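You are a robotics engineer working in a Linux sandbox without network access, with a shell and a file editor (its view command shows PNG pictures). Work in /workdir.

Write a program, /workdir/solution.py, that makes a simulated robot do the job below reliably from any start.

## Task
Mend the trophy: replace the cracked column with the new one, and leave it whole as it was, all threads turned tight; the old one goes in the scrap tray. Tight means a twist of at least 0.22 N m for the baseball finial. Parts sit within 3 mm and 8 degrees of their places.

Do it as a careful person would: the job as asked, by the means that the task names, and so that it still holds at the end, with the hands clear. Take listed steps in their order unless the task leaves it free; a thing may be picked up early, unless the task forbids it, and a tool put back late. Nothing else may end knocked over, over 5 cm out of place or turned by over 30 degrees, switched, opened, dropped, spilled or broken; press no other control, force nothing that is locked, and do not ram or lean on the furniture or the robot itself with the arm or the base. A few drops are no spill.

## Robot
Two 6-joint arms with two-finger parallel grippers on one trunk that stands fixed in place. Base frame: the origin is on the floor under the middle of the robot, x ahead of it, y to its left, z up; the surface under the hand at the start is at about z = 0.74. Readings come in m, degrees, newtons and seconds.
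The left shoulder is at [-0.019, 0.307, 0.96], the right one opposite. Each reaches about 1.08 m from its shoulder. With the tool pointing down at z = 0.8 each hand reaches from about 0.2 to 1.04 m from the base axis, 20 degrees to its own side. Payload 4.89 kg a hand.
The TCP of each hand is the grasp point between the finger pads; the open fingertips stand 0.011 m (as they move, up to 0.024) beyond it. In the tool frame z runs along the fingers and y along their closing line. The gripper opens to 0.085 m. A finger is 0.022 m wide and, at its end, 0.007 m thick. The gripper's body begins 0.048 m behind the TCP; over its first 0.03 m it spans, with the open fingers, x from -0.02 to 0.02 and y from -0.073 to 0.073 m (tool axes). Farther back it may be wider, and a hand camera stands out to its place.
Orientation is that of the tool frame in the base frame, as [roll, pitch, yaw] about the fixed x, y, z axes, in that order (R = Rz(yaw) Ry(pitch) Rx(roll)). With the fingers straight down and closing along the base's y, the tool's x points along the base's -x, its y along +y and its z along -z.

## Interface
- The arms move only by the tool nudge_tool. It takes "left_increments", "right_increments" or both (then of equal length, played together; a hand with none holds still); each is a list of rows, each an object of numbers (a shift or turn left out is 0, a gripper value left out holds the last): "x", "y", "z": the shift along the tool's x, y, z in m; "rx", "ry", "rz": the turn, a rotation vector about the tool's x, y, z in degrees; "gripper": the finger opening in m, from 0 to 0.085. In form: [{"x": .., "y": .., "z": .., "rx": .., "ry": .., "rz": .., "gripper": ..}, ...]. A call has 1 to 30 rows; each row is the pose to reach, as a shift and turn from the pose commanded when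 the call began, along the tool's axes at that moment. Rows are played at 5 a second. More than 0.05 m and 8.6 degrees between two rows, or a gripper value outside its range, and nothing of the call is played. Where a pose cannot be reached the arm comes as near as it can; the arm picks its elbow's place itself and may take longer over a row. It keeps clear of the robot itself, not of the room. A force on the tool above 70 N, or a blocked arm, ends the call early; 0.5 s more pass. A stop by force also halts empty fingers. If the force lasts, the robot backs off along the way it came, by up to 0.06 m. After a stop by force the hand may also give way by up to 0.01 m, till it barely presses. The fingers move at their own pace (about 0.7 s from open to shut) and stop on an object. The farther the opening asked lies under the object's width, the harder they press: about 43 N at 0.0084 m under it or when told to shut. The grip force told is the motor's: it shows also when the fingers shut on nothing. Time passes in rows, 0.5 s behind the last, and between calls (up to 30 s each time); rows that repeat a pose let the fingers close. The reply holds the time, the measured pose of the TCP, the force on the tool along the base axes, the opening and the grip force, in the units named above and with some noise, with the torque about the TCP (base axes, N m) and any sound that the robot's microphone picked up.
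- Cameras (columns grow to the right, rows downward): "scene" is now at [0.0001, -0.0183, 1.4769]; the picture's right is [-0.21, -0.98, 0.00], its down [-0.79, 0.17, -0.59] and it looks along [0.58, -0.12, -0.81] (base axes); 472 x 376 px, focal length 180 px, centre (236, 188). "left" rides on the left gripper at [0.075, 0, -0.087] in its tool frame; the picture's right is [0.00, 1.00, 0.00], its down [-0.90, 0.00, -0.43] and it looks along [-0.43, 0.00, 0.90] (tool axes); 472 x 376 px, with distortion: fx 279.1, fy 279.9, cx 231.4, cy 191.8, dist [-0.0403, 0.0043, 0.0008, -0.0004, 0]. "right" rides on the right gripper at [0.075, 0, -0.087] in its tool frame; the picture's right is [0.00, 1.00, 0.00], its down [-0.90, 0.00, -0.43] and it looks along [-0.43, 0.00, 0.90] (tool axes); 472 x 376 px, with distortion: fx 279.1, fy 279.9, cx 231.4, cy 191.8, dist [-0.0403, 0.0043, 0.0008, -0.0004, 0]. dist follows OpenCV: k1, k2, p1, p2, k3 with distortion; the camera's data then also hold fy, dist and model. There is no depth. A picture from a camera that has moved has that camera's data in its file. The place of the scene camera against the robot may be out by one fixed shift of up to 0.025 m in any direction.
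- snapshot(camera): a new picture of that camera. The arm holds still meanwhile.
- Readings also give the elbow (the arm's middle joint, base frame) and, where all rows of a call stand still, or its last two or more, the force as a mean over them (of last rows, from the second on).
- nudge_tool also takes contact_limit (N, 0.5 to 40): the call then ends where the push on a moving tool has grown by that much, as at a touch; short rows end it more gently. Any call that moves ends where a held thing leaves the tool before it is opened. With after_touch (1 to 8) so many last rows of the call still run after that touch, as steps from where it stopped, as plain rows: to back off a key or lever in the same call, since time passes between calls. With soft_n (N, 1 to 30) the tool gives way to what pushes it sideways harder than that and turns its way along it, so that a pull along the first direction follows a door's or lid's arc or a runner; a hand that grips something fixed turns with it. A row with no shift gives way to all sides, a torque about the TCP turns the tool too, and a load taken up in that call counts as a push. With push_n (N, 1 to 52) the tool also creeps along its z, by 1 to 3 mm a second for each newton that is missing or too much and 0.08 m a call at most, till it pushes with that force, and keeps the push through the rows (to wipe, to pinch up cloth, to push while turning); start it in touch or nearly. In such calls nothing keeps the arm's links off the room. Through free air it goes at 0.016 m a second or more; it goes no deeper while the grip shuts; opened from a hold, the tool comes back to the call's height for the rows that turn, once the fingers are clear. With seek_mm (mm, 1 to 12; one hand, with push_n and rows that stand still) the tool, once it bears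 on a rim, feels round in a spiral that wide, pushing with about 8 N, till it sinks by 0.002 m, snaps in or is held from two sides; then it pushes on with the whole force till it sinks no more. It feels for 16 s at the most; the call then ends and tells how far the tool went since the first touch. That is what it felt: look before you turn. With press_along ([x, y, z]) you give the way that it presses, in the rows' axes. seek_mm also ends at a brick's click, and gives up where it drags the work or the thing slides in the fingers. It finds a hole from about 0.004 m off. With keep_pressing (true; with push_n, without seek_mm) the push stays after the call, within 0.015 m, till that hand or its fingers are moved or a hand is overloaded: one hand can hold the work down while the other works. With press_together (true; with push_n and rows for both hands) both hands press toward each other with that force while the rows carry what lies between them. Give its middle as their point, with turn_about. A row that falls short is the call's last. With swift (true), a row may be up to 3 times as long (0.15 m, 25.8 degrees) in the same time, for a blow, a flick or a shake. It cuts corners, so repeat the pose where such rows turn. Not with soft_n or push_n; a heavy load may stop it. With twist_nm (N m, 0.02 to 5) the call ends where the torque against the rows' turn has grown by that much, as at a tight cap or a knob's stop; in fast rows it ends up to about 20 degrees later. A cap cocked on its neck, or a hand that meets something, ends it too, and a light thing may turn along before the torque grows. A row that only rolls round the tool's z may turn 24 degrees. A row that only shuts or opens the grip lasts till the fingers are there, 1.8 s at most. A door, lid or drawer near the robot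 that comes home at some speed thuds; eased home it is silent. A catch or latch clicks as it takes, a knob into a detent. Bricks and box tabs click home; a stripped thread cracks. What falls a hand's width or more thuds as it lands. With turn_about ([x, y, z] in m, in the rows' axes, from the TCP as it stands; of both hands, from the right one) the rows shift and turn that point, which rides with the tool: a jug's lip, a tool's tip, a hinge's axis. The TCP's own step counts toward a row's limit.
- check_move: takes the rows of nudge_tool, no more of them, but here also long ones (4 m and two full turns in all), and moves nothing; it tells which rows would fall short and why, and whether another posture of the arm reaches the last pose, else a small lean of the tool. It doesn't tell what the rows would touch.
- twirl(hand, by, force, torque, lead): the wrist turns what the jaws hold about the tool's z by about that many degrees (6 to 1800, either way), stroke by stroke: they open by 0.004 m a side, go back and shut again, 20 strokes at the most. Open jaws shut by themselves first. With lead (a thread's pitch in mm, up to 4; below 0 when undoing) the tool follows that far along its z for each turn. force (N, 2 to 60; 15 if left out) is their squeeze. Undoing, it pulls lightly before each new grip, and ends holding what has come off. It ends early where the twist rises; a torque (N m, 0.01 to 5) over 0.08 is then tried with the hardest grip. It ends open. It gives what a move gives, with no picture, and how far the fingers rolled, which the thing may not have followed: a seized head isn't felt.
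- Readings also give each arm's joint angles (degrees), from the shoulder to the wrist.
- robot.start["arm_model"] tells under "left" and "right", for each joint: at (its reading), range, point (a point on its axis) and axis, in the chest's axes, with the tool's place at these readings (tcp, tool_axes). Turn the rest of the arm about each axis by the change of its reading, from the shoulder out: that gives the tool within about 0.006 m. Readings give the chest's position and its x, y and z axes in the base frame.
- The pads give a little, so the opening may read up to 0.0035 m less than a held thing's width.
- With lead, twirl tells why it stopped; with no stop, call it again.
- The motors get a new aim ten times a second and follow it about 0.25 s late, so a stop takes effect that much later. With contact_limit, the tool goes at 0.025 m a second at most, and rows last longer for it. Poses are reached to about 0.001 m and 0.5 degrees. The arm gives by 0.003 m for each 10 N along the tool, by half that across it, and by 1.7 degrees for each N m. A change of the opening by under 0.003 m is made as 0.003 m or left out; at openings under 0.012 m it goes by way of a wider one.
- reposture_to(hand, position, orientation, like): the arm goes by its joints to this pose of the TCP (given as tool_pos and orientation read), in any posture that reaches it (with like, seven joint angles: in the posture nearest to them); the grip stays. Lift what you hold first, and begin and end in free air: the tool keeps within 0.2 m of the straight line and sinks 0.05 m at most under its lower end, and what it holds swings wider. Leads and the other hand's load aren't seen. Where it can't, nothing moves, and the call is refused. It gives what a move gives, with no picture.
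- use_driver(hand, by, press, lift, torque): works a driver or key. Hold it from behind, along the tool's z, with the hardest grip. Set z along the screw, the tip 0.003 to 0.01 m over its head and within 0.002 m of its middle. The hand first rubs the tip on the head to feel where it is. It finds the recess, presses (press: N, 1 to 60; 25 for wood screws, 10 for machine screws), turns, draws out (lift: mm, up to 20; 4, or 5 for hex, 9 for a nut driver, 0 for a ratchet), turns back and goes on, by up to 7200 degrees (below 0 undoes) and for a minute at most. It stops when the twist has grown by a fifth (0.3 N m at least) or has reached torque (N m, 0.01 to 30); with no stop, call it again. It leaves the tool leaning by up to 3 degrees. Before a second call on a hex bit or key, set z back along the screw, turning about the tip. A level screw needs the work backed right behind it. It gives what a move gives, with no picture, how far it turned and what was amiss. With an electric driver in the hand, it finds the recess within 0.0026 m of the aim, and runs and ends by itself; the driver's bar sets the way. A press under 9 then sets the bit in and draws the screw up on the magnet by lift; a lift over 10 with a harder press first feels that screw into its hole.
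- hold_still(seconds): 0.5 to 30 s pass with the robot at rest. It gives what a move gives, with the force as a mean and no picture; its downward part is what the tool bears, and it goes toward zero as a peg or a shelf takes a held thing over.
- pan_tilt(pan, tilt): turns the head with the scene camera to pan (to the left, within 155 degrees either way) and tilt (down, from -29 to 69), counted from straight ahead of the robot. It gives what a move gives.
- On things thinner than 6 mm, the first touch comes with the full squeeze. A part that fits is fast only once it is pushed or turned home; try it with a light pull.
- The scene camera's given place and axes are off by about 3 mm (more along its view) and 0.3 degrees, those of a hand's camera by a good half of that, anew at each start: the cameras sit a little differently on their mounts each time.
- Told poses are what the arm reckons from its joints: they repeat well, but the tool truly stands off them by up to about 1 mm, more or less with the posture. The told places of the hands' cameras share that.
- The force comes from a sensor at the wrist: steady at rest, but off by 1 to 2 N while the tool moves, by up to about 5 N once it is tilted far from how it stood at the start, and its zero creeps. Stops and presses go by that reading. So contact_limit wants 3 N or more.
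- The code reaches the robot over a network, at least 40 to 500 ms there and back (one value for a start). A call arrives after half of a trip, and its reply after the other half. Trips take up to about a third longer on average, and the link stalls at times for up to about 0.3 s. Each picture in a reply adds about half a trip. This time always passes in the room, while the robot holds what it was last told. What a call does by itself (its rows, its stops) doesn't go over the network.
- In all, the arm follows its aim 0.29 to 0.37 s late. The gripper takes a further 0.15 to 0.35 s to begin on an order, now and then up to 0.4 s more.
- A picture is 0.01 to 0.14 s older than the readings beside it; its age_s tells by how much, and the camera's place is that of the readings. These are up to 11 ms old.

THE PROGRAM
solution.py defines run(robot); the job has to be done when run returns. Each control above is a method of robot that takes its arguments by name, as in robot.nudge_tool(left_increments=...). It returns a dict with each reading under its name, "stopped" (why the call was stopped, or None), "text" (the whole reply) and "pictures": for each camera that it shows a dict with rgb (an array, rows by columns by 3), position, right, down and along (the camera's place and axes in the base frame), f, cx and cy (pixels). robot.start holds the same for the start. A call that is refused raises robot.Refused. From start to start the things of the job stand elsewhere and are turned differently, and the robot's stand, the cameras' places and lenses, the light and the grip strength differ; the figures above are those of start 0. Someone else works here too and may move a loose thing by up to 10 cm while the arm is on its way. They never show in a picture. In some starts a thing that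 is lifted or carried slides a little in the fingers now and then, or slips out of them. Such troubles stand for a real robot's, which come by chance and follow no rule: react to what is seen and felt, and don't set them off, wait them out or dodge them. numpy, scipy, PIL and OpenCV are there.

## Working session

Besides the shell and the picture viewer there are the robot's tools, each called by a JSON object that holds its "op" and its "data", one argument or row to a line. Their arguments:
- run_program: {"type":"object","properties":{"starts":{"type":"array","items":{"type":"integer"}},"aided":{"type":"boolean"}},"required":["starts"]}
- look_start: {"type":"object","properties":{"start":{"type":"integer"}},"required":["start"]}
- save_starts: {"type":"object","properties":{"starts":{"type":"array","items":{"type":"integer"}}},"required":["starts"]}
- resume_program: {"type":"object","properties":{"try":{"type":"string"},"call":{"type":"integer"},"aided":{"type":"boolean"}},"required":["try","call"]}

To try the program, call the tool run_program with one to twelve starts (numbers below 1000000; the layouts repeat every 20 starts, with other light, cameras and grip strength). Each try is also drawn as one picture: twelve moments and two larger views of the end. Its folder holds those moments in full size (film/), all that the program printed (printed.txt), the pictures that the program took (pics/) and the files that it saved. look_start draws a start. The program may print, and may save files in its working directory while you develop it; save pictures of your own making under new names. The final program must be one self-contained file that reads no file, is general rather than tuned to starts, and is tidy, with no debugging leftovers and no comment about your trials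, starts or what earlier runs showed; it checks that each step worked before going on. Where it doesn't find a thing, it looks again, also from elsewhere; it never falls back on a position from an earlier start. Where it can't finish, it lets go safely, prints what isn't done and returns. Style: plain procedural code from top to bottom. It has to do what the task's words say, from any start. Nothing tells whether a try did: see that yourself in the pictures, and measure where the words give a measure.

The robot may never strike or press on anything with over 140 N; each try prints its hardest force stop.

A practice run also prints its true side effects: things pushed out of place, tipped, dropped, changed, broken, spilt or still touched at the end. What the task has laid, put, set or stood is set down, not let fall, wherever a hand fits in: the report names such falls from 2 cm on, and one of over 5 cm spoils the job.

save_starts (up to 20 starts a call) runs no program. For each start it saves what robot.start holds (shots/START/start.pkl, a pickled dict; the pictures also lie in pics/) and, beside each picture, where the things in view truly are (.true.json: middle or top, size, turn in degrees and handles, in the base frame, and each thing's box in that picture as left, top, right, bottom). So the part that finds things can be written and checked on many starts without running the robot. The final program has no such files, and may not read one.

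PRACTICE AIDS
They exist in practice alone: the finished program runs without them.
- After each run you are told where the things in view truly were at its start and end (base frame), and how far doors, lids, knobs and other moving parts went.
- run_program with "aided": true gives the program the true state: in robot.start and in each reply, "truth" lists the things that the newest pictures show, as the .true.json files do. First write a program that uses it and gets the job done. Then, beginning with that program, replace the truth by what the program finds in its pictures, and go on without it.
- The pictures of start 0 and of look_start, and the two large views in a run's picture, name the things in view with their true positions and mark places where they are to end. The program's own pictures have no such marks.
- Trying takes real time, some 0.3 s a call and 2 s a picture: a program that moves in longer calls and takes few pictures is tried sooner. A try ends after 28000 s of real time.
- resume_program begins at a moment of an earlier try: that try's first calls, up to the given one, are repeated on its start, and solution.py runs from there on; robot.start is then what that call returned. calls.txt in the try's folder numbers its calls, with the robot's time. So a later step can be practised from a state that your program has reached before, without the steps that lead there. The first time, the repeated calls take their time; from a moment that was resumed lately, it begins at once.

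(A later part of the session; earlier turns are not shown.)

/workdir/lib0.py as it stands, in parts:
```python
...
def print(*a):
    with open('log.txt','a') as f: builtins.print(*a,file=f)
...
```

```bash
cd /workdir; cat src/50_find.py src/55_grip.py
```

```text
# ---------------------------------------------------------------- telling where the parts are

def in_hand(position, axes):
    """The held part in the base frame, with the tool at a pose."""
    return body(S.held.name, position + axes @ S.held.foot, axes @ S.held.axes)


def note_grip(thing, position, axes):
    """Notes how a part lies in the hand."""
    S.held = body(thing.name, axes.T @ (thing.foot - position), axes.T @ thing.axes)
    if thing.shape.two_faced and S.held.axes[2, 2] > 0:
        S.held = flipped(S.held)


def flipped(thing):
    return body(thing.name, thing.foot + thing.shape.height * thing.axes[:, 2], thing.axes * [-1, 1, -1])


def others_than(view, bodies):
    """The known things that may hide some bodies in a picture."""
    known = trophy_bodies() + list(S.loose.values()) + ([in_hand(*view.tool)] if S.held else [])
    return [thing for thing in known if thing.name not in [own.name for own in bodies]]


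def likeness(views, bodies, others):
    return np.mean([[1, 1, -1] @ agreement(view, bodies, others)[:, 0] for view in views])


def note_trophy(bodies):
    yaw = S.trophy[2] + wrap(bearing(bodies[0].axes[:, 0]) - S.trophy[2], 180)
    S.trophy = np.array([*bodies[0].foot[:2], yaw])


def turn_base(views, turns):
    """Corrects the trophy's yaw by one of some turns, if the pictures show its base."""
    others = others_than(views[0], trophy_bodies()[:1])
    scores = [likeness(views, [body("base", seat("rod"), turned(S.trophy[2] + turn))], others) for turn in turns]
    if max(scores) > 0.9:
        S.trophy[2] += turns[np.argmax(scores)]


def see_trophy(view):
    """Whether the trophy shows near its known place, which is then corrected."""
    turn_base([view], np.arange(-30, 31, 2.0))
    bodies = trophy_bodies()
    others = others_than(view, bodies)
    bodies, share = fit([view], slide([view], bodies, others, 0.009)[0], others, [0.002, 0.002, 0, 0, 0, 0.01])
    LOG("see_trophy", (bodies[0].foot[:2] - S.trophy[:2]) * 1000, bearing(bodies[0].axes[:, 0]), share, likeness([view], bodies, others))
    if share < 0.52 or likeness([view], bodies, others) < 0.7:
        return False
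    note_trophy(bodies)
    return True


def with_handles(views, thing, others, trust=0.002):
    """The urn, turned about its axis to where its handles show; any other part as it is.
    trust tells how much a degree of turning counts against a sighting."""
    if thing.name != URN:
        return thing
    yaws = np.arange(-90.0, 90.0)
    axes = thing.axes @ np.array([turned(yaw) for yaw in yaws])
    along = np.vstack([np.gradient(half, axis=0) for half in np.split(HANDLES, 2)])
    points, along = [np.einsum("yij,kj->yki", axes, v).reshape(-1, 3) for v in (HANDLES, along)]
    points += thing.foot
    scores = -trust * np.abs(yaws)
    for view in views:
        across = 0.0045 * unit(np.cross(along, points - view.position))
        on, left, right = [sample(view.maps["gold"], project(view, points + side * across)) for side in (0, 1, -1)]
        score = (on - (left + right) / 2) * shown(view, points, [thing, *others])
        scores += np.convolve(score.reshape(len(yaws), -1).sum(1), np.ones(3) / 3, "same")
    LOG("handles", yaws[scores.argmax()], scores.max())
    return body(URN, thing.foot, axes[scores.argmax()]) if scores.max() > 0.8 else thing


def see_part(view, thing):
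    """The part as it shows near where it is thought to lie, or None."""
    others = others_than(view, [thing])
    leeway = [0.003, 0.003, 0, 0, 0, 0] if tilt(thing) < 1 else [0.003, 0.003, 0.0002, 0.002, 0.002, 0.05]
    starts = [thing], slide([view], [thing], others, 0.015)[0]
    bodies, share = max((fit([view], start, others, leeway) for start in starts), key=lambda result: result[1])
    LOG("see_part", thing.name, (bodies[0].foot - thing.foot) * 1000, share, likeness([view], bodies, others))
    if share < 0.45 or likeness([view], bodies, others) < 0.55:
        return None
    return with_handles([view], bodies[0], others)


def alike(first, second, shift, angle):
    """Whether two sightings of a part differ by less than a shift and a tilt."""
    return (np.linalg.norm(middle(first) - middle(second)) < shift
            and first.axes[:, 2] @ second.axes[:, 2] > np.cos(np.radians(angle)))


def see_held(view):
    """Whether the held part shows in the fingers. Notes how it lies there, for it may have slid."""
    thing, axes = in_hand(*view.tool), view.tool[1]
    ray, hinge = unit(middle(thing) - view.position), axes[:, 1]
    def jumps(depths, shifts, turns):
        return [(a * ray + b * np.cross(ray, hinge), turn * hinge) for a, b, turn in product(depths, shifts, turns)]
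    near = jumps((-0.004, 0, 0.004), (-0.001, 0.001), (-0.05, 0, 0.05))
    for first in (jumps([0], np.linspace(-0.008, 0.008, 9), (-0.12, 0, 0.12)),
                 jumps((-0.006, 0, 0.006, 0.012, 0.018), np.linspace(-0.015, 0.015, 13), (-0.4, 0, 0.4)),
                 jumps((0, 0.01), np.linspace(-0.02, 0.02, 15), np.linspace(-1.8, 1.8, 19))):
        (seen,), share = best_fit([view], [thing], [], [0.003, 0.0003, 0.003, 0.01, 0.03, 0], axes, first, near, near)
        LOG("see_held", thing.name, (middle(seen) - middle(thing)) @ axes * 1000, np.degrees(np.cross(thing.axes[:, 2], seen.axes[:, 2]) @ axes), share)
        if share > (0.5 if thing.name == DISC else 0.62):
            if thing.name == FINIAL and alike(seen, thing, 0.0045, 6.5):  # a ball shows little of its depth and tilt
                (unmoved,), share = fit([view], [thing], [], [0.003, 0.003, 0, 0, 0, 0])
                seen = unmoved if share > 0.55 else seen
            note_grip(with_handles([view], seen, [], 0.12), *view.tool)
            return True
    return False


def on_rod(view, name):
    """Whether a part shows on the rod, on top of the others. Notes the finial's height."""
    below = [thing for thing in trophy_bodies() if thing.name != name]
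    if abs(max(thing.foot[2] + thing.shape.height for thing in below[1:] if thing.name != "rod")
           - TABLE - SHAPES[name].seat) > 0.001:
        return False
    start, loose = np.array([*S.trophy[:2], TABLE + SHAPES[name].seat]), name == FINIAL
    aside = np.linspace(-0.002, 0.002, 3)
    shifts = np.outer(np.linspace(0, THREAD, 5), UP) if loose else np.array(list(product(aside, aside, [0])))
    jumps, leeway = [(shift, (0, 0, 0)) for shift in shifts], [0.0003, 0.0003, 0.003 * loose, 0, 0, 0]
    bodies, share = best_fit([view], [body(name, start)], below, leeway, np.eye(3), jumps)
    LOG("on_rod", name, (bodies[0].foot - start) * 1000, share, likeness([view], bodies, below))
    if share < 0.48 or likeness([view], bodies, below) < 0.45:
        return False
    if loose:
        S.unscrewed = np.clip(bodies[0].foot[2] - start[2], 0, THREAD)
    return True


def along_sight(view, points, height):
    """Where the lines of sight through some points have a given height."""
    rays = points - view.position
    return view.position + rays * (height - view.position[2]) / rays[..., 2:]


def patches(view, name, spot):
    """Places where a picture shows a part's colour that no known thing accounts for; first those that are
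    of the right size and near a spot."""
    shape, step, found = SHAPES[name], 0.004, []
    rest = min(shape.height, shape.width) / 2
    grid = table_grid(step) + rest * UP
    pixels, behind = project(view, grid), along_sight(view, grid, TABLE)
    behind[..., 0] = np.minimum(behind[..., 0], S.table[0])  # past the far edge there is the wall, and no floor
    colour = sample(view.maps[shape.colour], pixels) * (inland(behind) > 0.015)
    colour *= ((grid - view.position) @ view.axes[:, 2] > 0.05) & (pixels[..., 1] < 0.58 * view.size[1])  # no fingers
    over_base = (beside(along_sight(view, grid, TABLE + BASE[2]), S.trophy, BASE) < 0.002) & (name != DISC)
    for height, also in product(np.arange(TABLE, min(TABLE + 0.28, view.position[2]), 0.012), ((), ("base",))):
        left = (colour > 0.4) & (over_base == bool(also))
        colour[left] *= distance(along_sight(view, grid[left], height), ("table", "walls", "tray", name, *also)) > 0.006
    angles = step ** 2 * (view.position[2] - TABLE - rest) / np.linalg.norm(grid - view.position, axis=-1) ** 3
    for level in (0.4, 0.9):
        mask = cv2.morphologyEx((colour > level).astype(np.uint8), cv2.MORPH_CLOSE, np.ones((3, 3), np.uint8))
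        count, labels = cv2.connectedComponents(cv2.morphologyEx(mask, cv2.MORPH_OPEN, np.ones((3, 3), np.uint8)))
        for patch in (labels == label for label in range(1, count)):
            place = np.average(grid[patch], 0, angles[patch])
            raised = along_sight(view, place, place[2] + BASE[2])
            place = raised if beside(raised, S.trophy, BASE) < 0 else place
            area = angles[patch].sum() * ((place - view.position) ** 2).sum()
            size = area / (shape.width * max(shape.width, shape.height))
            if 0.1 < size < 3 and all(np.linalg.norm(place - other) > 0.02 for _, other in found):
                found.append((abs(np.log(size / 0.8)) + 4 * np.linalg.norm((place - spot)[:2]), place))
    return [place for _, place in sorted(found, key=lambda item: item[0])]


def deep_blue(views, thing, others):
    """Whether a column is deep blue, as the new one is and the faded one is not."""
    points = thing.foot + np.vstack([circle(0.012, height, 12) for height in thing.shape.heights[::9]]) @ thing.axes.T
    deep = [sample(view.maps["deep blue"], project(view, points))[shown(view, points, others)] for view in views]
    LOG("deep", np.concatenate([*deep, [0]]).mean())
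    return np.concatenate([*deep, [0]]).mean() > 0.2


def identify(views, name, spots):
    """The part as it lies, any way up, if the pictures show it near their spots; else None."""
    shape, guesses = SHAPES[name], []
    others = others_than(views[0], [body(name, spots[0])])
    floors = [TRAY_FLOOR * (beside(spots[-1], S.tray, TRAY) < 0)]
    floors += [BASE[2]] * any(beside(spot, S.trophy, BASE) < 0.02 for spot in spots)
    for floor, tip in product(floors, range(0, 91 if shape.two_faced else 181, 15)):
        tries = []
        for yaw in np.linspace(0, 360, int(20 * np.sin(np.radians(tip))) + 1, endpoint=False):
            thing = body(name, np.zeros(3), turned(yaw) @ Rotation.from_euler("y", tip, degrees=True).as_matrix())
            height = TABLE + floor + middle(thing)[2] - underside(thing)
            thing.foot += np.mean([along_sight(*pair, height) for pair in zip(views, spots)], axis=0) - middle(thing)
            tries.append(slide(views, [thing], others, 0.02))
        tries.sort(key=lambda guess: -guess[1])
        guesses += [(bodies, score + 0.3 * (rank == 0)) for rank, (bodies, score) in enumerate(tries)]
    guesses.sort(key=lambda guess: -guess[1])
    leeway = [0.003, 0.003, 0.003, 0.1, 0.1, 0.1]
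    def misplaced(thing):
        return underside(thing) < TABLE - 0.006 or distance(middle(thing), ("table", "walls", "tray", name)) < 0
    fits = [fit(views, fit(views, bodies, others, leeway)[0], others, leeway) for bodies, _ in guesses[:24]]
    bodies, share = max(fits, key=lambda result: result[1] + 0.3 * likeness(views, result[0], others)
                        - misplaced(result[0][0]))
    jumps = [(sign * 0.002 * axis, (0, 0, 0)) for sign in (-1, 1) for axis in np.eye(3)]
    jumps += [(np.zeros(3), 0.1 * flat(yaw)) for yaw in range(0, 360, 45)]
    (thing,), share = best_fit(views, bodies, others, leeway, np.eye(3), [(0, (0, 0, 0))] + jumps, jumps)
    LOG("identify", name, middle(thing), tilt(thing), underside(thing), share, likeness(views, [thing], others))
    if share < 0.57 or likeness(views, [thing], others) < (0.65 if name == DISC else 0.95) or misplaced(thing):
        return None
    if name in (OLD, NEW) and deep_blue(views, thing, others) != (name == NEW):
        return None
    if shape.two_faced and tilt(thing) > 90:
        thing = flipped(thing)
    if tilt(thing) < 6 and abs(thing.foot[2] - TABLE - floors[0]) < 0.003:
        thing = body(name, [*middle(thing)[:2], TABLE + floors[0]])
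    return with_handles(views, thing, others)


# ---------------------------------------------------------------- choosing grips and places

def grid_of(*values):
    return np.array(list(product(*values)), float).T


def poses_at(point, heading, lean=0.0, bank=0.0):
    return np.stack(np.broadcast_arrays(*point, heading, lean, bank), -1).astype(float)


def way_back(poses):
    """The step from each pose back to where the hand's straight approach to it begins."""
    return -APPROACH * frame(poses)[1][..., 2]


def usual_grips(thing):
    """Poses in which the hand holds an upright part by its rim, and what speaks against each."""
    shape = thing.shape
    turns = np.arange(0.0, 360.0, 10)
    askew = np.abs(wrap(turns, 180)) * (thing.name == URN)  # the urn's handles belong between the fingers
    turns, askew = turns[askew < 35], askew[askew < 35]
    headings = bearing(thing.axes[:, 0]) + turns
    a, tip = np.radians(shape.lean), finger_reach(shape.width - 0.003)
    below = tip * np.cos(a) + 0.011 * np.sin(a)
    ahead = tip * np.sin(a) - 0.011 * np.cos(a) + 0.0055 if shape.lean else 0.0
    poses = shifted(poses_at(thing.foot, headings, shape.lean), (shape.hold + below) * UP - ahead * flat(headings))
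    from_behind = (thing.name == URN and URN not in S.stack) * (np.abs(wrap(turns)) > 90)
    return poses, 12 * askew + 150 * from_behind


def other_grips(thing, lengthwise):
    """The same for a part that lies in any way: grips across its axis, by which it can be stood up,
    or along its axis, by which it can only be moved."""
    shape = thing.shape
    around, lean, depth, aside = grid_of(range(0, 360, 12), [0] if lengthwise else range(-180, 180, 10),
                                         (0.005, 0.011, 0.018), (-0.005, 0, 0.005))
    axes = thing.axes @ frame(poses_at(np.zeros(3), around, lean, 90.0 * lengthwise))[1]
    width, height = (shape.height, shape.height / 2) if lengthwise else (shape.width, shape.waist)
    position = (thing.foot + height * thing.axes[:, 2] + aside[:, None] * axes[..., 0]
                - (finger_reach(width - 0.003) - depth)[:, None] * axes[..., 2])
    keep = axes[:, 2, 2] < -0.3
    poses, lean, depth, aside = pose_of(position[keep], axes[keep]), lean[keep], depth[keep], aside[keep]
    lean = wrap(lean, 180 if shape.two_faced else 360)
    stood = np.clip(lean, *LEANS)
    sine, cosine = np.sin(np.radians(stood)), np.cos(np.radians(stood))
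    corner = height - depth * cosine - 0.011 * np.abs(sine) - aside * sine
    cost = (400 + 1500 * lengthwise + 10 * np.abs(lean - stood) + 6000 * np.maximum(0.001 - corner, 0)
            + 4000 * (0.018 - depth + np.abs(aside)) + np.abs(poses[:, 5]) + 0.01 * poses[:, 4] ** 2)
    return poses, cost


def fits_round(poses, thing, width, opening):
    """Which grips let the fingers shut without meeting the table, another thing or the urn's handles."""
    position, axes = frame(poses)
    spheres = np.vstack([hand_spheres(between) for between in np.linspace(width, opening, 3)])
    points = position[:, None] + np.einsum("pij,kj->pki", axes, spheres[:, :3])
    fine = (distance(points, [thing.name]) - spheres[:, 3]).min(1) > -0.0005
    if thing.name == URN:
        x, y, z = np.einsum("pki,pij->jpk", thing.foot + HANDLES @ thing.axes.T - position[:, None], axes)
        fine &= ~((np.abs(x) < 0.0155) & (np.abs(y) > width / 2 - 0.006) & (z < finger_reach(width) + 0.004)).any(1)
    return fine


def plan_grip(thing):
    """The best grip on a loose part: its pose, the part's width in it, the opening to come with,
    and whether it is the usual one. None if the fingers cannot get at the part."""
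    shape, plans = thing.shape, []
    kinds = [(usual_grips(thing), shape.width, True)] * bool(tilt(thing) < 4)
    kinds += [(other_grips(thing, False), shape.width, False), (other_grips(thing, True), shape.height, False)]
    for (poses, cost), width, usual in kinds:
        for spare, extra in ((0.026, 0), (0.01, 60)):
            opening = min(width + spare, 0.085)
            fine = np.flatnonzero(fits_round(poses, thing, width, opening))
            fine = fine[np.argsort(cost[fine])[:400]]
            if len(fine):
                best, total = choose(poses[fine], way_back(poses[fine]), opening, [thing.name], cost[fine])
                plans.append((total + extra, poses[fine[best]], width, opening, usual))
        if plans and min(plan[0] for plan in plans) < 400:
            break
    cost, *plan = min(plans, key=lambda plan: plan[0], default=[UNFIT])
    LOG("plan_grip", thing.name, cost, *plan)
    return plan if cost < UNFIT else None


def carry_poses(point, headings):
    """Poses that have the held part as upright as the hand can hold it, with its underside at a point."""
    x, y, z = S.held.axes[:, 2]
    lean, bank = np.clip(np.degrees(np.arctan2(-x, -z)), *LEANS), np.degrees(np.arcsin(np.clip(y, -1, 1)))
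    lean, bank = (lean, bank) if abs(bank) < 45 else (0.0, 0.0)
    thing = in_hand(*frame([0, 0, 0, 0, lean, bank]))
    ahead, left, _ = middle(thing)
    lowest = underside(thing)
    if thing.name == URN:
        lowest = min(lowest, thing.foot[2] + (HANDLES @ thing.axes[2]).min() - 0.003)
    return shifted(poses_at(point, headings, lean, bank),
                   -ahead * flat(headings) - left * flat(headings + 90) - lowest * UP)


def wide():
    return min(S.grip_width + 0.028, 0.085)


def placing(spot):
    """The best heading for setting the held part down at a spot, and its cost."""
    headings = np.arange(0.0, 360.0, 10.0)
    poses = carry_poses(spot, headings)
    best, cost = choose(poses, way_back(poses), wide())
    return headings[best], cost


def parking_place():
    """A free spot for the held part: near the trophy, easy to reach and well away from the table's edge."""
    spots = table_grid(0.02).reshape(-1, 3)
    gap = np.minimum(distance(spots + 0.01 * UP, ["table"]), inland(spots))
    reach = np.linalg.norm((spots - S.arm.base)[:, :2], axis=1)
    cost = (np.linalg.norm(spots[:, :2] - S.trophy[:2], axis=1) + 5 * np.maximum(0.11 - gap, 0) + 10 * (gap < 0.06)
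            + 2 * np.maximum(np.abs(reach - 0.56) - 0.1, 0) + 2 * np.maximum(0.16 - inland(spots), 0))
    for pose in S.blocked:
        cost += 0.3 * (np.linalg.norm(spots - pose[:3], axis=1) < 0.1)
    def effort(i):
        heading, setting = placing(spots[i])
        poses, taking = usual_grips(body(S.held.name, spots[i], turned(heading)))
        return 500 * cost[i] + setting + choose(poses, way_back(poses), wide(), cost=taking)[1]
    best = min(np.argsort(cost)[:90:2], key=effort)
    if gap[best] < 0.06 or placing(spots[best])[1] >= UNFIT:
        raise Trouble(f"there is no free place on the table for the {S.held.name}")
    return spots[best]


def viewpoint(spot, distances, anew=False):
    """A pose from which the hand's camera has a clear sight of a spot; anew, from another side than now."""
    heading, lean, far = grid_of(range(0, 360, 20), (-20, 0, 20), distances)
    poses = poses_at(spot, heading, lean)
    axes = frame(poses)[1]
    poses = shifted(poses, -far[:, None] * axes[..., 2])
    sight = spot + np.linspace(0.05, 1, 16)[:, None, None] * (poses[:, :3] + axes @ S.camera[0] - spot)
    cost = 600 * far + 0.7 * np.abs(lean - (20 if min(distances) < 0.2 else 0))
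    cost += 2000 * np.maximum(0.025 - distance(sight, ["table"]), 0).sum(0)
    cost += 3 * anew * np.maximum(100 - np.abs(wrap(heading - pose_of(*S.aim)[3])), 0)
    best, cost = choose(poses, np.zeros(3), 0.085, cost=cost)
    return poses[best] if cost < UNFIT else None
```

```bash
cd /workdir; cat src/20_kin.py src/45_fit.py; cat src/90_dev.py; ls runs/028_start500 | head; cat runs/028_start500/printed.txt
```

```text
# ---------------------------------------------------------------- the arm and the room it needs

FINGERS_DOWN = np.diag([-1.0, 1.0, -1.0])


def frame(pose):
    """Position and tool axes of a pose (x, y, z, heading, lean, bank). The fingers point down and lean
    toward the heading, with the camera behind them; bank tips their closing line out of the level."""
    pose = np.asarray(pose, float)
    angles = pose[..., [3, 5, 4]].reshape(-1, 3) * [1, 1, -1]
    axes = Rotation.from_euler("ZXY", angles, degrees=True).as_matrix() @ FINGERS_DOWN
    return pose[..., :3], axes.reshape(pose.shape[:-1] + (3, 3))


def pose_of(position, axes):
    heading, bank, lean = Rotation.from_matrix(axes @ FINGERS_DOWN).as_euler("ZXY", degrees=True).T
    return np.concatenate([position, np.stack([heading, -lean, bank], -1)], -1)


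def finger_reach(width):
    """How far the fingertips stand beyond the TCP at an opening."""
    return np.sqrt(0.0571 ** 2 - (width / 2 - 0.0049) ** 2) - 0.032


def measure_arm(start):
    model = start["arm_model"]["right"]
    p = np.array(model["point"]) + start["chest position"]
    tcp = np.array(model["tcp"]) + start["chest position"]
    n = np.array(model["axis"][1])
    return SimpleNamespace(
        base=p[0], upper=np.linalg.norm(np.cross(p[3] - p[1], n)), fore=np.linalg.norm(np.cross(p[4] - p[3], n)),
        side=(p[5] - p[0]) @ n, wrist=abs((p[6] - p[5]) @ model["axis"][5]), tool=abs((tcp - p[5]) @ model["axis"][6]))


def arm_at(poses):
    """For each pose: room left to the arm's own limits (m), the wrist's roll, and points of the arm."""
    arm = S.arm
    p, axes = frame(poses)
    hand = p - arm.tool * axes[..., 2]
    out = hand - arm.base
    radius = np.maximum(np.hypot(out[..., 0], out[..., 1]), arm.side + 1e-6)
    swing = bearing(out) - np.degrees(np.arcsin(arm.side / radius))
    ahead, side = flat(swing), flat(swing + 90)
    link = unit(np.cross(axes[..., 2], side))
    roll = np.degrees(np.arctan2(-(link * axes[..., 1]).sum(-1), -(link * axes[..., 0]).sum(-1)))
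    wrist = hand - arm.wrist * link - arm.side * side
    reach = np.linalg.norm(wrist - arm.base, axis=-1)
    forward = ((wrist - arm.base) * ahead).sum(-1)
    rise = np.arctan2(wrist[..., 2] - arm.base[2], forward)
    rise = rise + np.arccos(np.clip((arm.upper ** 2 + reach ** 2 - arm.fore ** 2) / (2 * arm.upper * reach), -1, 1))
    elbow = arm.base + arm.upper * (ahead * np.cos(rise)[..., None] + UP * np.sin(rise)[..., None])
    shoulder = arm.base + arm.side * side
    camera = p + axes @ np.array([0.08, 0.0, -0.1])
    knuckle = hand - arm.wrist * link
    left_arm = [np.linalg.norm(q[..., :2] - [0.06, 0.25], axis=-1) - 0.26 for q in (hand, knuckle, camera)]
    room = np.min([reach - 0.195, arm.upper + arm.fore - 0.04 - reach, forward - 0.14,
                   np.linalg.norm(hand - shoulder, axis=-1) - 0.24,
                   np.linalg.norm(camera - shoulder, axis=-1) - 0.25, *left_arm], axis=0)
    points = np.stack([hand, knuckle, wrist, wrist + 0.25 * (elbow - wrist)], -2)
    return room, -roll, points


def hand_spheres(opening):
    """Spheres (x, y, z, radius) in the tool frame that cover the gripper and its camera."""
    tip, half = finger_reach(opening), opening / 2
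    side = [(x, half + 0.0035, tip - back, 0.0055) for x in (-0.007, 0.007) for back in (0.004, 0.013)]
    side += [(0, half + 0.006, tip - 0.026, 0.013), (0, half + 0.010, tip - 0.050, 0.020),
             (0, half / 2 + 0.032, -0.070, 0.022)]
    behind = [(0, 0, -0.07, 0.028), (0, 0, -0.11, 0.04), (0, 0, -0.15, 0.045), (0, 0, -0.195, 0.05),
              (0.08, 0, -0.098, 0.028), (0.045, 0, -0.12, 0.025)]
    return np.array(side + [(x, -y, z, r) for x, y, z, r in side] + behind)


def load_spheres():
    """The same for the part in the hand."""
    thing = S.held
    points = [circle(radius, height, 8) for radius in (0.004, thing.shape.width / 2 - 0.005)
              for height in (0.006, thing.shape.height - 0.006)]
    points = thing.foot + np.vstack(points + [HANDLES] * (thing.name == URN)) @ thing.axes.T
    return np.column_stack([points, np.full(len(points), 0.006)])


def solid_distance(*gaps):
    """Distance to a solid, from the distances beyond its faces."""
    gaps = np.array(gaps)
    return np.linalg.norm(np.maximum(gaps, 0), axis=0) + np.minimum(gaps.max(0), 0)


def box_gaps(points, place, size):
    """Distances beyond the sides and the top of a box that stands on the table at (x, y, yaw)."""
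    local = (points - [place[0], place[1], TABLE]) @ turned(place[2])
    return np.abs(local[..., 0]) - size[0] / 2, np.abs(local[..., 1]) - size[1] / 2, local[..., 2] - size[2]


def beside(points, place, size):
    """How far points lie outside the outline of such a box."""
    return np.maximum(*box_gaps(points, place, size)[:2])


def inland(points):
    """How far points lie inside the table's edge."""
    return -beside(points, S.table, TOP)


def body_distance(points, thing):
    if thing.shape is None:
        return solid_distance(*box_gaps(points, S.trophy, BASE))
    x, y, z = np.moveaxis((points - thing.foot) @ thing.axes, -1, 0)
    half = thing.shape.height / 2
    gap = solid_distance(np.hypot(x, y) - thing.shape.width / 2, np.abs(z - half) - half)
    if thing.name == URN:
        gap = np.minimum(gap, solid_distance(np.abs(x) - 0.046, np.abs(y) - 0.005, np.abs(z - 0.025) - 0.014))
    return gap


def distance(points, ignore=()):
    """Distance from points to the nearest of the table, the things known on it, the walls behind it and
    to its right, and the robot's stand."""
    x, y, z = np.moveaxis(points, -1, 0)
    things = list(S.loose.values()) + ([] if S.trophy is None or "trophy" in ignore else trophy_bodies())
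    gaps = [body_distance(points, thing) for thing in things if thing.name not in ignore]
    gaps += [z - TABLE + ("table" in ignore), solid_distance(x - 0.17, z - 0.81)]
    if S.table is not None and "walls" not in ignore:
        gaps += [S.table[0] + TOP[0] / 2 + 0.03 - x, y - S.table[1] + TOP[1] / 2 + 0.2]
    if S.leaflet is not None:
        back = flat(S.leaflet[2] + 90)
        foot = np.append(S.leaflet[:2], TABLE) - LEAFLET[1] / 2 * back
        gaps.append(np.maximum(solid_distance(*box_gaps(points, S.leaflet, LEAFLET)),
                               (points - foot) @ unit(UP - 1.9 * back)))
    if S.tray is not None and "tray" not in ignore:
        outside = beside(points, S.tray, TRAY)
        gaps += [solid_distance(np.abs(outside + 0.002) - 0.002, z - TABLE - TRAY[2]),
                 z - TABLE - TRAY_FLOOR * (outside < 0) + ("table" in ignore)]
    return np.min(gaps, axis=0)


def clearance(poses, opening, ignore=(), loaded=False):
    """For each pose: the least gap between the arm, with its load, and the things around it."""
    p, axes = frame(poses)
    spheres = np.vstack([hand_spheres(opening)] + ([load_spheres()] if loaded else []))
    points = p[..., None, :] + np.einsum("...ij,kj->...ki", axes, spheres[:, :3])
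    gap = (distance(points, ignore) - spheres[:, 3]).min(-1)
    return np.minimum(gap, (distance(arm_at(poses)[2]) - 0.068).min(-1))


def near_mishap(poses):
    """For each pose: how near (0 to 1) it is to one in which something went wrong."""
    gaps = poses[..., None, :] - np.reshape(S.blocked, (-1, 6))
    far = np.hypot(np.linalg.norm(gaps[..., :3], axis=-1) / 0.08, np.linalg.norm(wrap(gaps[..., 3:]), axis=-1) / 60)
    return (1 - far).max(-1, initial=0)


# ---------------------------------------------------------------- fitting the parts' shapes to pictures

def lathe_lines(shape, eye):
    """Points on the outline and creases of a round solid seen from a point of its own frame:
    places, tangents, outward directions and whether they are on the outline."""
    far = np.hypot(eye[0], eye[1])
    r, z, nr1, nz1, nr2, nz2, drawn, angle = shape.rings
    toward = far * np.cos(np.radians(angle - bearing(eye))) - r
    faces1, faces2 = nr1 * toward + nz1 * (eye[2] - z) > 0, nr2 * toward + nz2 * (eye[2] - z) > 0
    keep = (faces1 != faces2) | (faces1 & (drawn > 0))
    out = flat(angle)
    rings = [r[:, None] * out + z[:, None] * UP, flat(angle + 90),
             (nr1 + nr2)[:, None] * out + (nz1 + nz2)[:, None] * UP, (faces1 != faces2) & (r > 0.007)]
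    r, z, nr, nz, side = shape.walls
    cosine = (r - nz * (eye[2] - z) / nr) / max(far, 1e-6)
    out = flat(bearing(eye) + side * np.degrees(np.arccos(np.clip(cosine, -1, 1))))
    walls = [r[:, None] * out + z[:, None] * UP, nr[:, None] * UP - nz[:, None] * out,
             nr[:, None] * out + nz[:, None] * UP, r > 0]
    return [np.concatenate([a[keep], b[np.abs(cosine) < 1]]) for a, b in zip(rings, walls)]


def base_lines(eye):
    """The same for the marble base: the edges of its top."""
    points = rectangle(*BASE, 22)
    out = np.repeat([[0, -1, 0], [0, 1, 0], [-1, 0, 0], [1, 0, 0]], 22, axis=0).astype(float)
    return points, np.cross(UP, out), out + UP, ((eye - points) * out).sum(1) < 0


def covered(points, eye, bodies):
    """Which points lie behind one of the bodies."""
    ray = unit(eye - points)
    hidden = np.zeros(len(points), bool)
    for thing in bodies:
        shape = thing.shape
        heights, radius = ([0, BASE[2]], 0.08) if shape is None else (shape.heights, shape.width / 2)
        size = np.hypot(radius, np.ptp(heights) / 2)
        start, way = (points - thing.foot) @ thing.axes, ray @ thing.axes
        centre = np.mean(heights) * UP - start
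        nearest = (centre * way).sum(1)
        near = (centre ** 2).sum(1) - nearest ** 2 < size ** 2
        along = nearest[near, None] + np.linspace(-size, size, 36)
        x, y, z = np.moveaxis(start[near, None] + along[..., None] * way[near, None], -1, 0)
        if shape is None:
            depth = np.minimum(BASE[0] / 2 - np.abs(x), BASE[1] / 2 - np.abs(y))
        else:
            depth = np.interp(z, heights, shape.radii) - np.hypot(x, y)
        hidden[near] |= ((depth > 0.0005) & (z > heights[0]) & (z < heights[-1]) & (along > 0.001)).any(1)
    return hidden


def shown(view, points, bodies):
    """Which points are in the picture and hidden neither by bodies nor by the fingers."""
    seen = (np.abs(project(view, points) / view.size - 0.5) < 0.49).all(-1)
    seen &= (points - view.position) @ view.axes[:, 2] > 0.03
    if view.tool is not None:
        eye, local = [(p - view.tool[0]) @ view.tool[1] for p in (view.position, points)]
        tip = finger_reach(view.opening)
        for x in (0.011, 0.0, -0.011):
            share = (x - eye[0]) / np.minimum(local[:, 0] - eye[0], -1e-6)
            cross = eye + share[:, None] * (local - eye)
            inward = np.abs(cross[:, 1]) - view.opening / 2
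            seen &= ~((share < 1) & (cross[:, 2] < tip + 0.001) & (inward > 0.0005)
                      & (inward < 0.009 + 0.6 * (tip - cross[:, 2])))
    seen[seen] = ~covered(points[seen], view.position, bodies)
    return seen


def lines(view, bodies, others):
    """The bodies' lines that a picture should show: places, one pixel's step across them,
    and for each point of an outline the body's number (else -1)."""
    found = []
    for number, thing in enumerate(bodies):
        eye = (view.position - thing.foot) @ thing.axes
        points, tangents, outward, outline = base_lines(eye) if thing.shape is None else lathe_lines(thing.shape, eye)
        across = unit(np.cross(tangents, points - eye))
        across *= np.sign((across * outward).sum(1, keepdims=True) + 1e-12)
        found.append(np.column_stack([thing.foot + points @ thing.axes.T, across @ thing.axes.T,
                                      np.where(outline, number, -1)]))
    found = np.vstack(found)
    found = found[shown(view, found[:, :3], [*bodies, *others])]
    scale = (found[:, :3] - view.position) @ view.axes[:, 2] / view.focal[0]
    return found[:, :3], found[:, 3:6] * scale[:, None], found[:, 6].astype(int)


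def edges(view, points, across, reach):
    """For each point: how far (px) across its line the strongest edge lies, and its strength (0 to 1)."""
    steps = np.arange(-reach - 0.75, reach + 0.76, 0.25)
    colours = sample(view.smooth, project(view, points[:, None] + steps[:, None] * across[:, None]))
    slope = np.linalg.norm(colours[:, 4:] - colours[:, :-4], axis=-1)
    peaks = np.where((slope[:, 1:-1] >= slope[:, 2:]) & (slope[:, 1:-1] > slope[:, :-2]), slope[:, 1:-1], 0)
    steps = steps[3:-3]
    best = (peaks * (1 - 0.6 * (steps / reach) ** 2)).argmax(1)
    rows = np.arange(len(points))
    before, peak, after = slope[rows, best], peaks[rows, best], slope[rows, best + 2]
    fine = np.clip(0.125 * (after - before) / np.maximum(2 * peak - before - after, 1e-6), -0.15, 0.15)
    return steps[best] + fine, ramp(peak / (colours[rows, best + 3, 0] + 30), 0.012, 0.05)


def move_bodies(bodies, shift, turn=(0, 0, 0), pivot=0.0):
    matrix = Rotation.from_rotvec(turn).as_matrix()
    return [body(thing.name, pivot + matrix @ (thing.foot - pivot) + shift, matrix @ thing.axes) for thing in bodies]


def agreement(view, bodies, others, shifts=np.zeros((1, 3)), blur=0.0):
    """For each shift of the bodies: the contrast across their lines, how much of their own colour
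    lies just inside their outline, and how much just outside (each 0 to 1)."""
    points, across, owner = lines(view, bodies, others)
    pick = slice(None, None, len(points) // 200 + 1)
    points, across, owner = points[pick], across[pick], owner[pick]
    colours = np.array([thing.shape.colour if thing.shape else "white" for thing in bodies] + [None])[owner]
    if len(points) < 40 or not colours.any():
        return np.zeros((3, len(shifts)))
    across = across * max(2.0, blur / np.linalg.norm(across, axis=1).mean())
    inner, outer = [project(view, shifts[:, None] + points + side * across) for side in (-1, 1)]
    first, second = sample(view.smooth, inner), sample(view.smooth, outer)
    contrast = ramp(np.linalg.norm(first - second, axis=-1) / (first[..., 0] + 30), 0.02, 0.2)
    within, beyond = [np.hstack([sample(view.maps[c], side[:, colours == c]) for c in set(colours) - {None}])
                      for side in (inner, outer)]
    return np.array([contrast.mean(1), within.mean(1), beyond.mean(1)])


def slide(views, bodies, others, radius, plane=np.eye(3)[:2]):
    """The bodies, shifted within a plane to where they agree best with the pictures, and how well."""
    count = 2 * int(min(radius / 0.0015, 10)) + 1
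    shifts = np.array(list(product(np.linspace(-radius, radius, count), repeat=2))) @ plane
    scores = np.mean([[1, 1, -1] @ agreement(view, bodies, others, shifts, 1.3 * radius / count) for view in views], 0)
    best = (scores - 0.05 * (shifts ** 2).sum(1) / radius ** 2).argmax()
    return move_bodies(bodies, shifts[best]), scores[best]


def fit(views, bodies, others, leeway, axes=np.eye(3), camera_leeway=np.zeros(6)):
    """Moves bodies as one until their lines lie on the edges in the pictures. leeway tells how freely they may
    shift along and turn about the axes. With camera_leeway the hand camera's mounting is corrected too.
    Gives the bodies and the share of their lines that was found."""
    stiffness = (np.r_[leeway, camera_leeway] + 1e-7) ** -2
    pivot = np.mean([thing.foot if thing.shape is None else middle(thing) for thing in bodies], axis=0)
    total, share = np.zeros(12), 0.0
    for reach in (12, 10, 8, 6, 5) * bool(np.any(camera_leeway)) + (4, 3, 2.5, 2, 1.5, 1.5):
        normal, pull, hits = np.diag(stiffness), -total * stiffness, []
        for view in views:
            points, across, _ = lines(view, bodies, others)
            if len(points) < 40:
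                continue
            miss, strength = edges(view, points, across, reach)
            rate = across / (across ** 2).sum(1, keepdims=True)
            jacobian = np.column_stack([rate @ axes, np.cross(points - pivot, rate) @ axes, -rate @ view.axes,
                                        -np.cross(points - view.position, rate) @ view.axes])
            weight = strength * np.maximum(1 - (miss / (reach + 0.2)) ** 2, 0) ** 2
            normal += jacobian.T @ (jacobian * weight[:, None])
            pull += jacobian.T @ (miss * weight)
            hits.append(strength * (np.abs(miss) < 1.0))
        if not hits:
            return bodies, 0.0
        step = np.linalg.solve(normal, pull)
        total, share = total + step, np.concatenate(hits).mean()
        bodies, pivot = move_bodies(bodies, axes @ step[:3], axes @ step[3:6], pivot), pivot + axes @ step[:3]
        if np.any(camera_leeway):
            S.mounting = S.mounting + step[6:]
            for view in views:
                remount(view, step[6:])
    return bodies, share


def best_fit(views, bodies, others, leeway, axes, *rounds):
    """Like fit, but begun from many places: each round lists (shift, turn) from the best fit so far."""
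    best = bodies, 0.0
    for jumps in rounds:
        starts = [move_bodies(best[0], shift, turn, middle(best[0][-1])) for shift, turn in jumps]
        best = max([best] + [fit(views, start, others, leeway, axes) for start in starts], key=lambda result: result[1])
    return best


import pickle as _pickle, time as _time, inspect as _inspect, copy as _copy
_D = SimpleNamespace(n=0, seen={}, t0=_time.time(), calls=0)
def LOG(*a):
    with open("log.txt", "a") as f:
        print(*[np.round(x, 4 if np.abs(x).max(initial=0) < 3 else 1).tolist() if isinstance(x, (np.ndarray, float, np.floating)) else x for x in a], file=f)
def _truth(reply):
    out = []
    for t in reply.get("truth", []):
        if "centre" not in t: continue
        now = (*t["centre"], t["yaw"], t["tilt"])
        if _D.seen.get(t["name"]) != now:
            out.append("%s %s y%s t%s" % (t["name"].split()[-1] if "column" not in t["name"] else t["name"], t["centre"], t["yaw"], t["tilt"]))
        _D.seen[t["name"]] = now
    if out: LOG("      =", "; ".join(out))
def _where():
    names = [f.function for f in _inspect.stack(0)[2:]]
    return ".".join([n for n in names if n not in ("look", "play", "follow", "run", "persist", "<module>", "overviews")][:2][::-1])
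def LOG_PLAY(rows, options):
    r = S.reply; _D.calls += 1
    last = {k: round(v, 4) for k, v in rows[-1].items() if abs(v) > 1e-4}
    LOG("  play", r["clock"], _where(), len(rows), last, options or "", "|", np.round(pose_of(*told_pose())[:3], 4).tolist(), np.round(pose_of(*told_pose())[3:], 1).tolist(), "F", r.get("right_mean force") or r["right_force"],
        "T", r["right_wrist_torque"], "w", r["right_gripper_width"], "j7", r["right_joint angles"][6], "err", (1000 * (told_pose()[0] - S.aim[0])).round(1), "STOP " + r["stopped"] if r["stopped"] else "")
    for l in r["text"].split("\n"):
        if l.strip() and not l.startswith(("chest", "head", "left_", "right_", "clock", "right joints allow", "left joints allow")): LOG("      |", l[:300])
    _truth(r)
def LOG_LOOK(camera, reply):
    _D.n += 1
    name = "%03d_%s_%s_%s" % (_D.n, _where(), camera, (S.held.name if S.held else "none").replace(" ", "-"))
    state = {k: v for k, v in vars(S).items() if k not in ("robot", "reply", "top")}
    state["reply"] = {k: v for k, v in S.reply.items() if k not in ("pictures", "arm_model", "truth")}
    if _D.n < 4 or camera == "scene": state["top"] = getattr(S, "top", None)
    _pickle.dump((reply["pictures"][camera], reply.get("truth"), state), open(name + ".pkl", "wb"))
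    LOG("LOOK", name, "real", round(_time.time() - _D.t0), "cpu", round(_time.process_time()))
    _truth(reply)
calls.txt
film
film.png
pics
printed.txt
solution.py
Mishap: the marble disc slipped out of the fingers.
Mishap: the column ring slipped out of the fingers.
Mishap: something is in the way of the cracked column.
Mishap: something is in the way of the cracked column.
Mishap: something is in the way of the cracked column.
Mishap: something is in the way of the cracked column.
Mishap: something is in the way of the cracked column.
Mishap: something is in the way of the cracked column.
Mishap: the cracked column does not stand where it was set down.
Mishap: the trophy was not found.
Mishap: the cracked column was not found.
Mishap: the fingers cannot get at the cup riser.
Mishap: the finial is not where it was.
The trophy is mended, and the cracked column is in the scrap tray.
```

```bash
cd /workdir; wc -l runs/028_start500/calls.txt; ls runs/028_start500/pics | sed -n '1,400p' | tr '\n' ' ' | head -c 3000; echo; sed -n '200,222p' runs/028_start500/calls.txt | cut -c1-330; cat h17.py
```

```text
546 runs/028_start500/calls.txt
000_left.json 000_left.png 000_right.json 000_right.png 000_scene.json 000_scene.png 004_right.json 004_right.png 006_right.json 006_right.png 009_right.json 009_right.png 011_right.json 011_right.png 014_right.json 014_right.png 016_right.json 016_right.png 019_right.json 019_right.png 021_right.json 021_right.png 025_right.json 025_right.png 106_right.json 106_right.png 108_right.json 108_right.png 114_right.json 114_right.png 116_right.json 116_right.png 119_right.json 119_right.png 122_right.json 122_right.png 127_right.json 127_right.png 129_right.json 129_right.png 135_right.json 135_right.png 137_right.json 137_right.png 140_right.json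 140_right.png 145_right.json 145_right.png 149_right.json 149_right.png 154_right.json 154_right.png 156_right.json 156_right.png 159_right.json 159_right.png 165_right.json 165_right.png 170_right.json 170_right.png 172_right.json 172_right.png 174_right.json 174_right.png 176_right.json 176_right.png 179_right.json 179_right.png 182_right.json 182_right.png 186_right.json 186_right.png 192_right.json 192_right.png 194_right.json 194_right.png 196_right.json 196_right.png 198_right.json 198_right.png 201_right.json 201_right.png 203_right.json 203_right.png 205_right.json 205_right.png 211_right.json 211_right.png 213_right.json 213_right.png 220_right.json 220_right.png 224_right.json 224_right.png 229_right.json 229_right.png 236_right.json 236_right.png 242_right.json 242_right.png 247_right.json 247_right.png 254_right.json 254_right.png 256_right.json 256_right.png 258_right.json 258_right.png 260_right.json 260_right.png 262_right.json 262_right.png 264_right.json 264_right.png 267_right.json 267_right.png 269_right.json 269_right.png 271_right.json 271_right.png 273_right.json 273_right.png 275_right.json 275_right.png 277_right.json 277_right.png 281_right.json 281_right.png 283_right.json 283_right.png 285_right.json 285_right.png 287_right.json 287_right.png 289_right.json 289_right.png 291_right.json 291_right.png 293_right.json 293_right.png 296_right.json 296_right.png 298_right.json 298_right.png 300_right.json 300_right.png 302_right.json 302_right.png 304_right.json 304_right.png 306_right.json 306_right.png 308_right.json 308_right.png 310_right.json 310_right.png 312_right.json 312_right.png 315_right.json 315_right.png 317_right.json 317_right.png 319_right.json 319_right.png 321_right.json 321_right.png 324_right.json 324_right.png 326_right.json 326_right.png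 329_right.json 329_right.png 331_right.json 331_right.png 333_right.json 333_right.png 336_right.json 336_right.png 338_right.json 338_right.png 340_right.json 340_right.png 342_right.json 342_right.png 344_right.json 344_right.png 346_right.json 346_right.png 348_right.json 348_right.png 350_right.json 350_right.png 352_right.json 352_right.png 354_right.json 354_right.png 358_right.json 358_right.png 363_right.json 363_right.png 365_right.json 365_right.png 370_right.json 370_right.png 372_right.json 372_right.png 376_right.json 
200 484.0 s nudge_tool
201 485.2 s nudge_tool
202 491.0 s nudge_tool
203 491.1 s snapshot
204 493.4 s nudge_tool
205 494.6 s nudge_tool
206 495.8 s nudge_tool
207 500.9 s nudge_tool
208 501.1 s snapshot
209 516.2 s nudge_tool
210 517.9 s nudge_tool
211 519.0 s nudge_tool
212 520.7 s nudge_tool
213 522.6 s nudge_tool
214 522.8 s snapshot
215 528.4 s nudge_tool
216 528.6 s snapshot
217 530.5 s nudge_tool
218 530.6 s snapshot
219 534.3 s nudge_tool
220 534.5 s snapshot
221 539.0 s nudge_tool
222 539.1 s snapshot
from v2 import *
import json
v=get(sorted(glob.glob('runs/017_start47/*set_down*.pkl'))[0]); cam=S.camera
d=sys.argv[1]; ims=[]
for f in sorted(glob.glob(d+'/pics/*_right.json'))[int(sys.argv[2]):int(sys.argv[3]) or None]:
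    j=json.load(open(f)); p,a=camera_of(j); A=a@cam[1].T; P=p-A@cam[0]; pose=pose_of(P,A); room,roll,pts=arm_at(pose)
    print(f[-14:-11],pose[:3].round(3),pose[3:].round(0),'room %.3f roll %.0f'%(room,roll),'arm z',pts[:,2].round(3))
    im=cv2.imread(f[:-5]+'.png'); cv2.putText(im,f[-14:-11],(5,25),0,0.9,(255,255,255),2); ims.append(im)
sheet(ims,'my/a.png',4,0.68)
```

```bash
cd /workdir; python3 - <<'E'
import cv2, numpy as np, json
ims=[cv2.resize(cv2.imread(f'runs/028_start500/pics/{n}_right.png'),None,fx=1.4,fy=1.4,interpolation=cv2.INTER_CUBIC) for n in (203,205,211,213)]
cv2.imwrite('my/a.png',np.vstack([np.hstack(ims[:2]),np.hstack(ims[2:])]))
for n in (203,205,211,213): print(open(f'runs/028_start500/pics/{n}_right.json').read()[:600])
E
python3 h17.py runs/028_start500 44 54; python3 - <<'E'
import cv2, numpy as np, json
ims=[cv2.resize(cv2.imread(f'/workdir/runs/028_start500/pics/{n}_right.png'),None,fx=1.4,fy=1.4,interpolation=cv2.INTER_CUBIC) for n in (203,205,211,213)]
cv2.imwrite('/workdir/my/b.png',np.vstack([np.hstack(ims[:2]),np.hstack(ims[2:])]))
E
grep -n . runs/028_start500/calls.txt | sed -n '222,290p' | awk '{printf "%s %s %s; ", $1,$2,$4}'
```

```text
{"position": [0.3833, -0.2083, 1.0643], "right": [-0.2427, 0.97, 0.0018], "down": [0.4783, 0.1181, 0.8703], "along": [0.844, 0.2121, -0.4926], "f": 279.1, "cx": 231.4, "cy": 191.8, "fy": 279.9, "dist": [-0.0403, 0.0043, 0.0008, -0.0004, 0], "model": "radial", "age_s": 0.03}
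{"position": [0.3836, -0.209, 0.8961], "right": [-0.2423, 0.9702, 0.0014], "down": [0.479, 0.1184, 0.8698], "along": [0.8437, 0.2114, -0.4934], "f": 279.1, "cx": 231.4, "cy": 191.8, "fy": 279.9, "dist": [-0.0403, 0.0043, 0.0008, -0.0004, 0], "model": "radial", "age_s": 0.043}
{"position": [0.3834, -0.2084, 1.0632], "right": [-0.2424, 0.9701, 0.0013], "down": [0.4789, 0.1185, 0.8698], "along": [0.8438, 0.2114, -0.4934], "f": 279.1, "cx": 231.4, "cy": 191.8, "fy": 279.9, "dist": [-0.0403, 0.0043, 0.0008, -0.0004, 0], "model": "radial", "age_s": 0.05}
{"position": [0.384, 0.0945, 0.8874], "right": [-0.7768, 0.6293, -0.0255], "down": [0.2749, 0.3751, 0.8853], "along": [0.5666, 0.6808, -0.4643], "f": 279.1, "cx": 231.4, "cy": 191.8, "fy": 279.9, "dist": [-0.0403, 0.0043, 0.0008, -0.0004, 0], "model": "radial", "age_s": 0.045}
224 [0.479 0.044 0.863] [-70.  46.  -3.] room 0.067 roll 128 arm z [1.03  1.078 1.078 1.127]
229 [ 0.6   -0.12   0.865] [-89.  45.  -3.] room 0.146 roll 127 arm z [1.036 1.083 1.083 1.132]
236 [0.492 0.032 0.871] [150.  44.  -3.] room 0.186 roll -140 arm z [1.043 1.093 1.093 1.146]
242 [ 0.601 -0.133  0.867] [110.  44.  -1.] room 0.268 roll -117 arm z [1.042 1.072 1.072 1.137]
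247 [ 0.485 -0.026  0.852] [161.  45.  -1.] room 0.181 roll -152 arm z [1.024 1.085 1.085 1.139]
254 [ 0.538 -0.046  0.898] [161.  45.  -1.] room 0.131 roll -154 arm z [1.07  1.133 1.133 1.173]
256 [ 0.437 -0.202  1.028] [20. 20.  0.] room 0.080 roll -9 arm z [1.256 1.223 1.223 1.258]
258 [ 0.385 -0.22   1.079] [20. 20.  0.] room 0.036 roll -11 arm z [1.306 1.273 1.273 1.287]
260 [ 0.63  -0.203  1.03 ] [118.  -0.   0.] room 0.191 roll -110 arm z [1.272 1.272 1.272 1.296]
262 [ 0.631 -0.204  1.03 ] [-17.  -0.   0.] room 0.191 roll 25 arm z [1.272 1.272 1.272 1.296]
222:222 539.1 snapshot; 223:223 543.5 nudge_tool; 224:224 543.8 snapshot; 225:225 550.8 nudge_tool; 226:226 551.0 snapshot; 227:227 552.7 nudge_tool; 228:228 552.9 snapshot; 229:229 557.0 nudge_tool; 230:230 557.2 snapshot; 231:231 561.6 nudge_tool; 232:232 561.8 snapshot; 233:233 566.2 nudge_tool; 234:234 566.4 snapshot; 235:235 571.5 nudge_tool; 236:236 571.7 snapshot; 237:237 578.9 nudge_tool; 238:238 580.0 nudge_tool; 239:239 580.2 snapshot; 240:240 584.6 nudge_tool; 241:241 584.8 snapshot; 242:242 589.2 nudge_tool; 243:243 589.4 snapshot; 244:244 596.4 nudge_tool; 245:245 596.6 snapshot; 246:246 599.4 nudge_tool; 247:247 599.6 snapshot; 248:248 603.5 nudge_tool; 249:249 603.7 snapshot; 250:250 606.0 nudge_tool; 251:251 606.1 snapshot; 252:252 610.5 nudge_tool; 253:253 610.7 snapshot; 254:254 614.1 nudge_tool; 255:255 614.3 snapshot; 256:256 617.4 nudge_tool; 257:257 617.5 snapshot; 258:258 619.3 nudge_tool; 259:259 619.5 snapshot; 260:260 624.3 nudge_tool; 261:261 624.5 snapshot; 262:262 628.9 nudge_tool; 263:263 629.1 snapshot; 264:264 633.5 nudge_tool; 265:265 633.7 snapshot; 266:266 637.0 nudge_tool; 267:267 637.2 snapshot; 268:268 640.9 nudge_tool; 269:269 641.0 snapshot; 270:270 646.5 nudge_tool; 271:271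 646.7 snapshot; 272:272 652.4 nudge_tool; 273:273 652.6 snapshot; 274:274 668.8 nudge_tool; 275:275 669.0 snapshot; 276:276 673.5 nudge_tool; 277:277 673.7 snapshot; 278:278 689.2 nudge_tool; 279:279 689.4 snapshot; 280:280 693.9 nudge_tool; 281:281 694.1 snapshot; 282:282 713.2 nudge_tool; 283:283 714.6 nudge_tool; 284:284 714.7 snapshot; 285:285 716.8 nudge_tool; 286:286 717.0 snapshot; 287:287 721.3 nudge_tool; 288:288 721.5 snapshot; 289:289 726.8 nudge_tool; 290:290 726.9 snapshot; 
```

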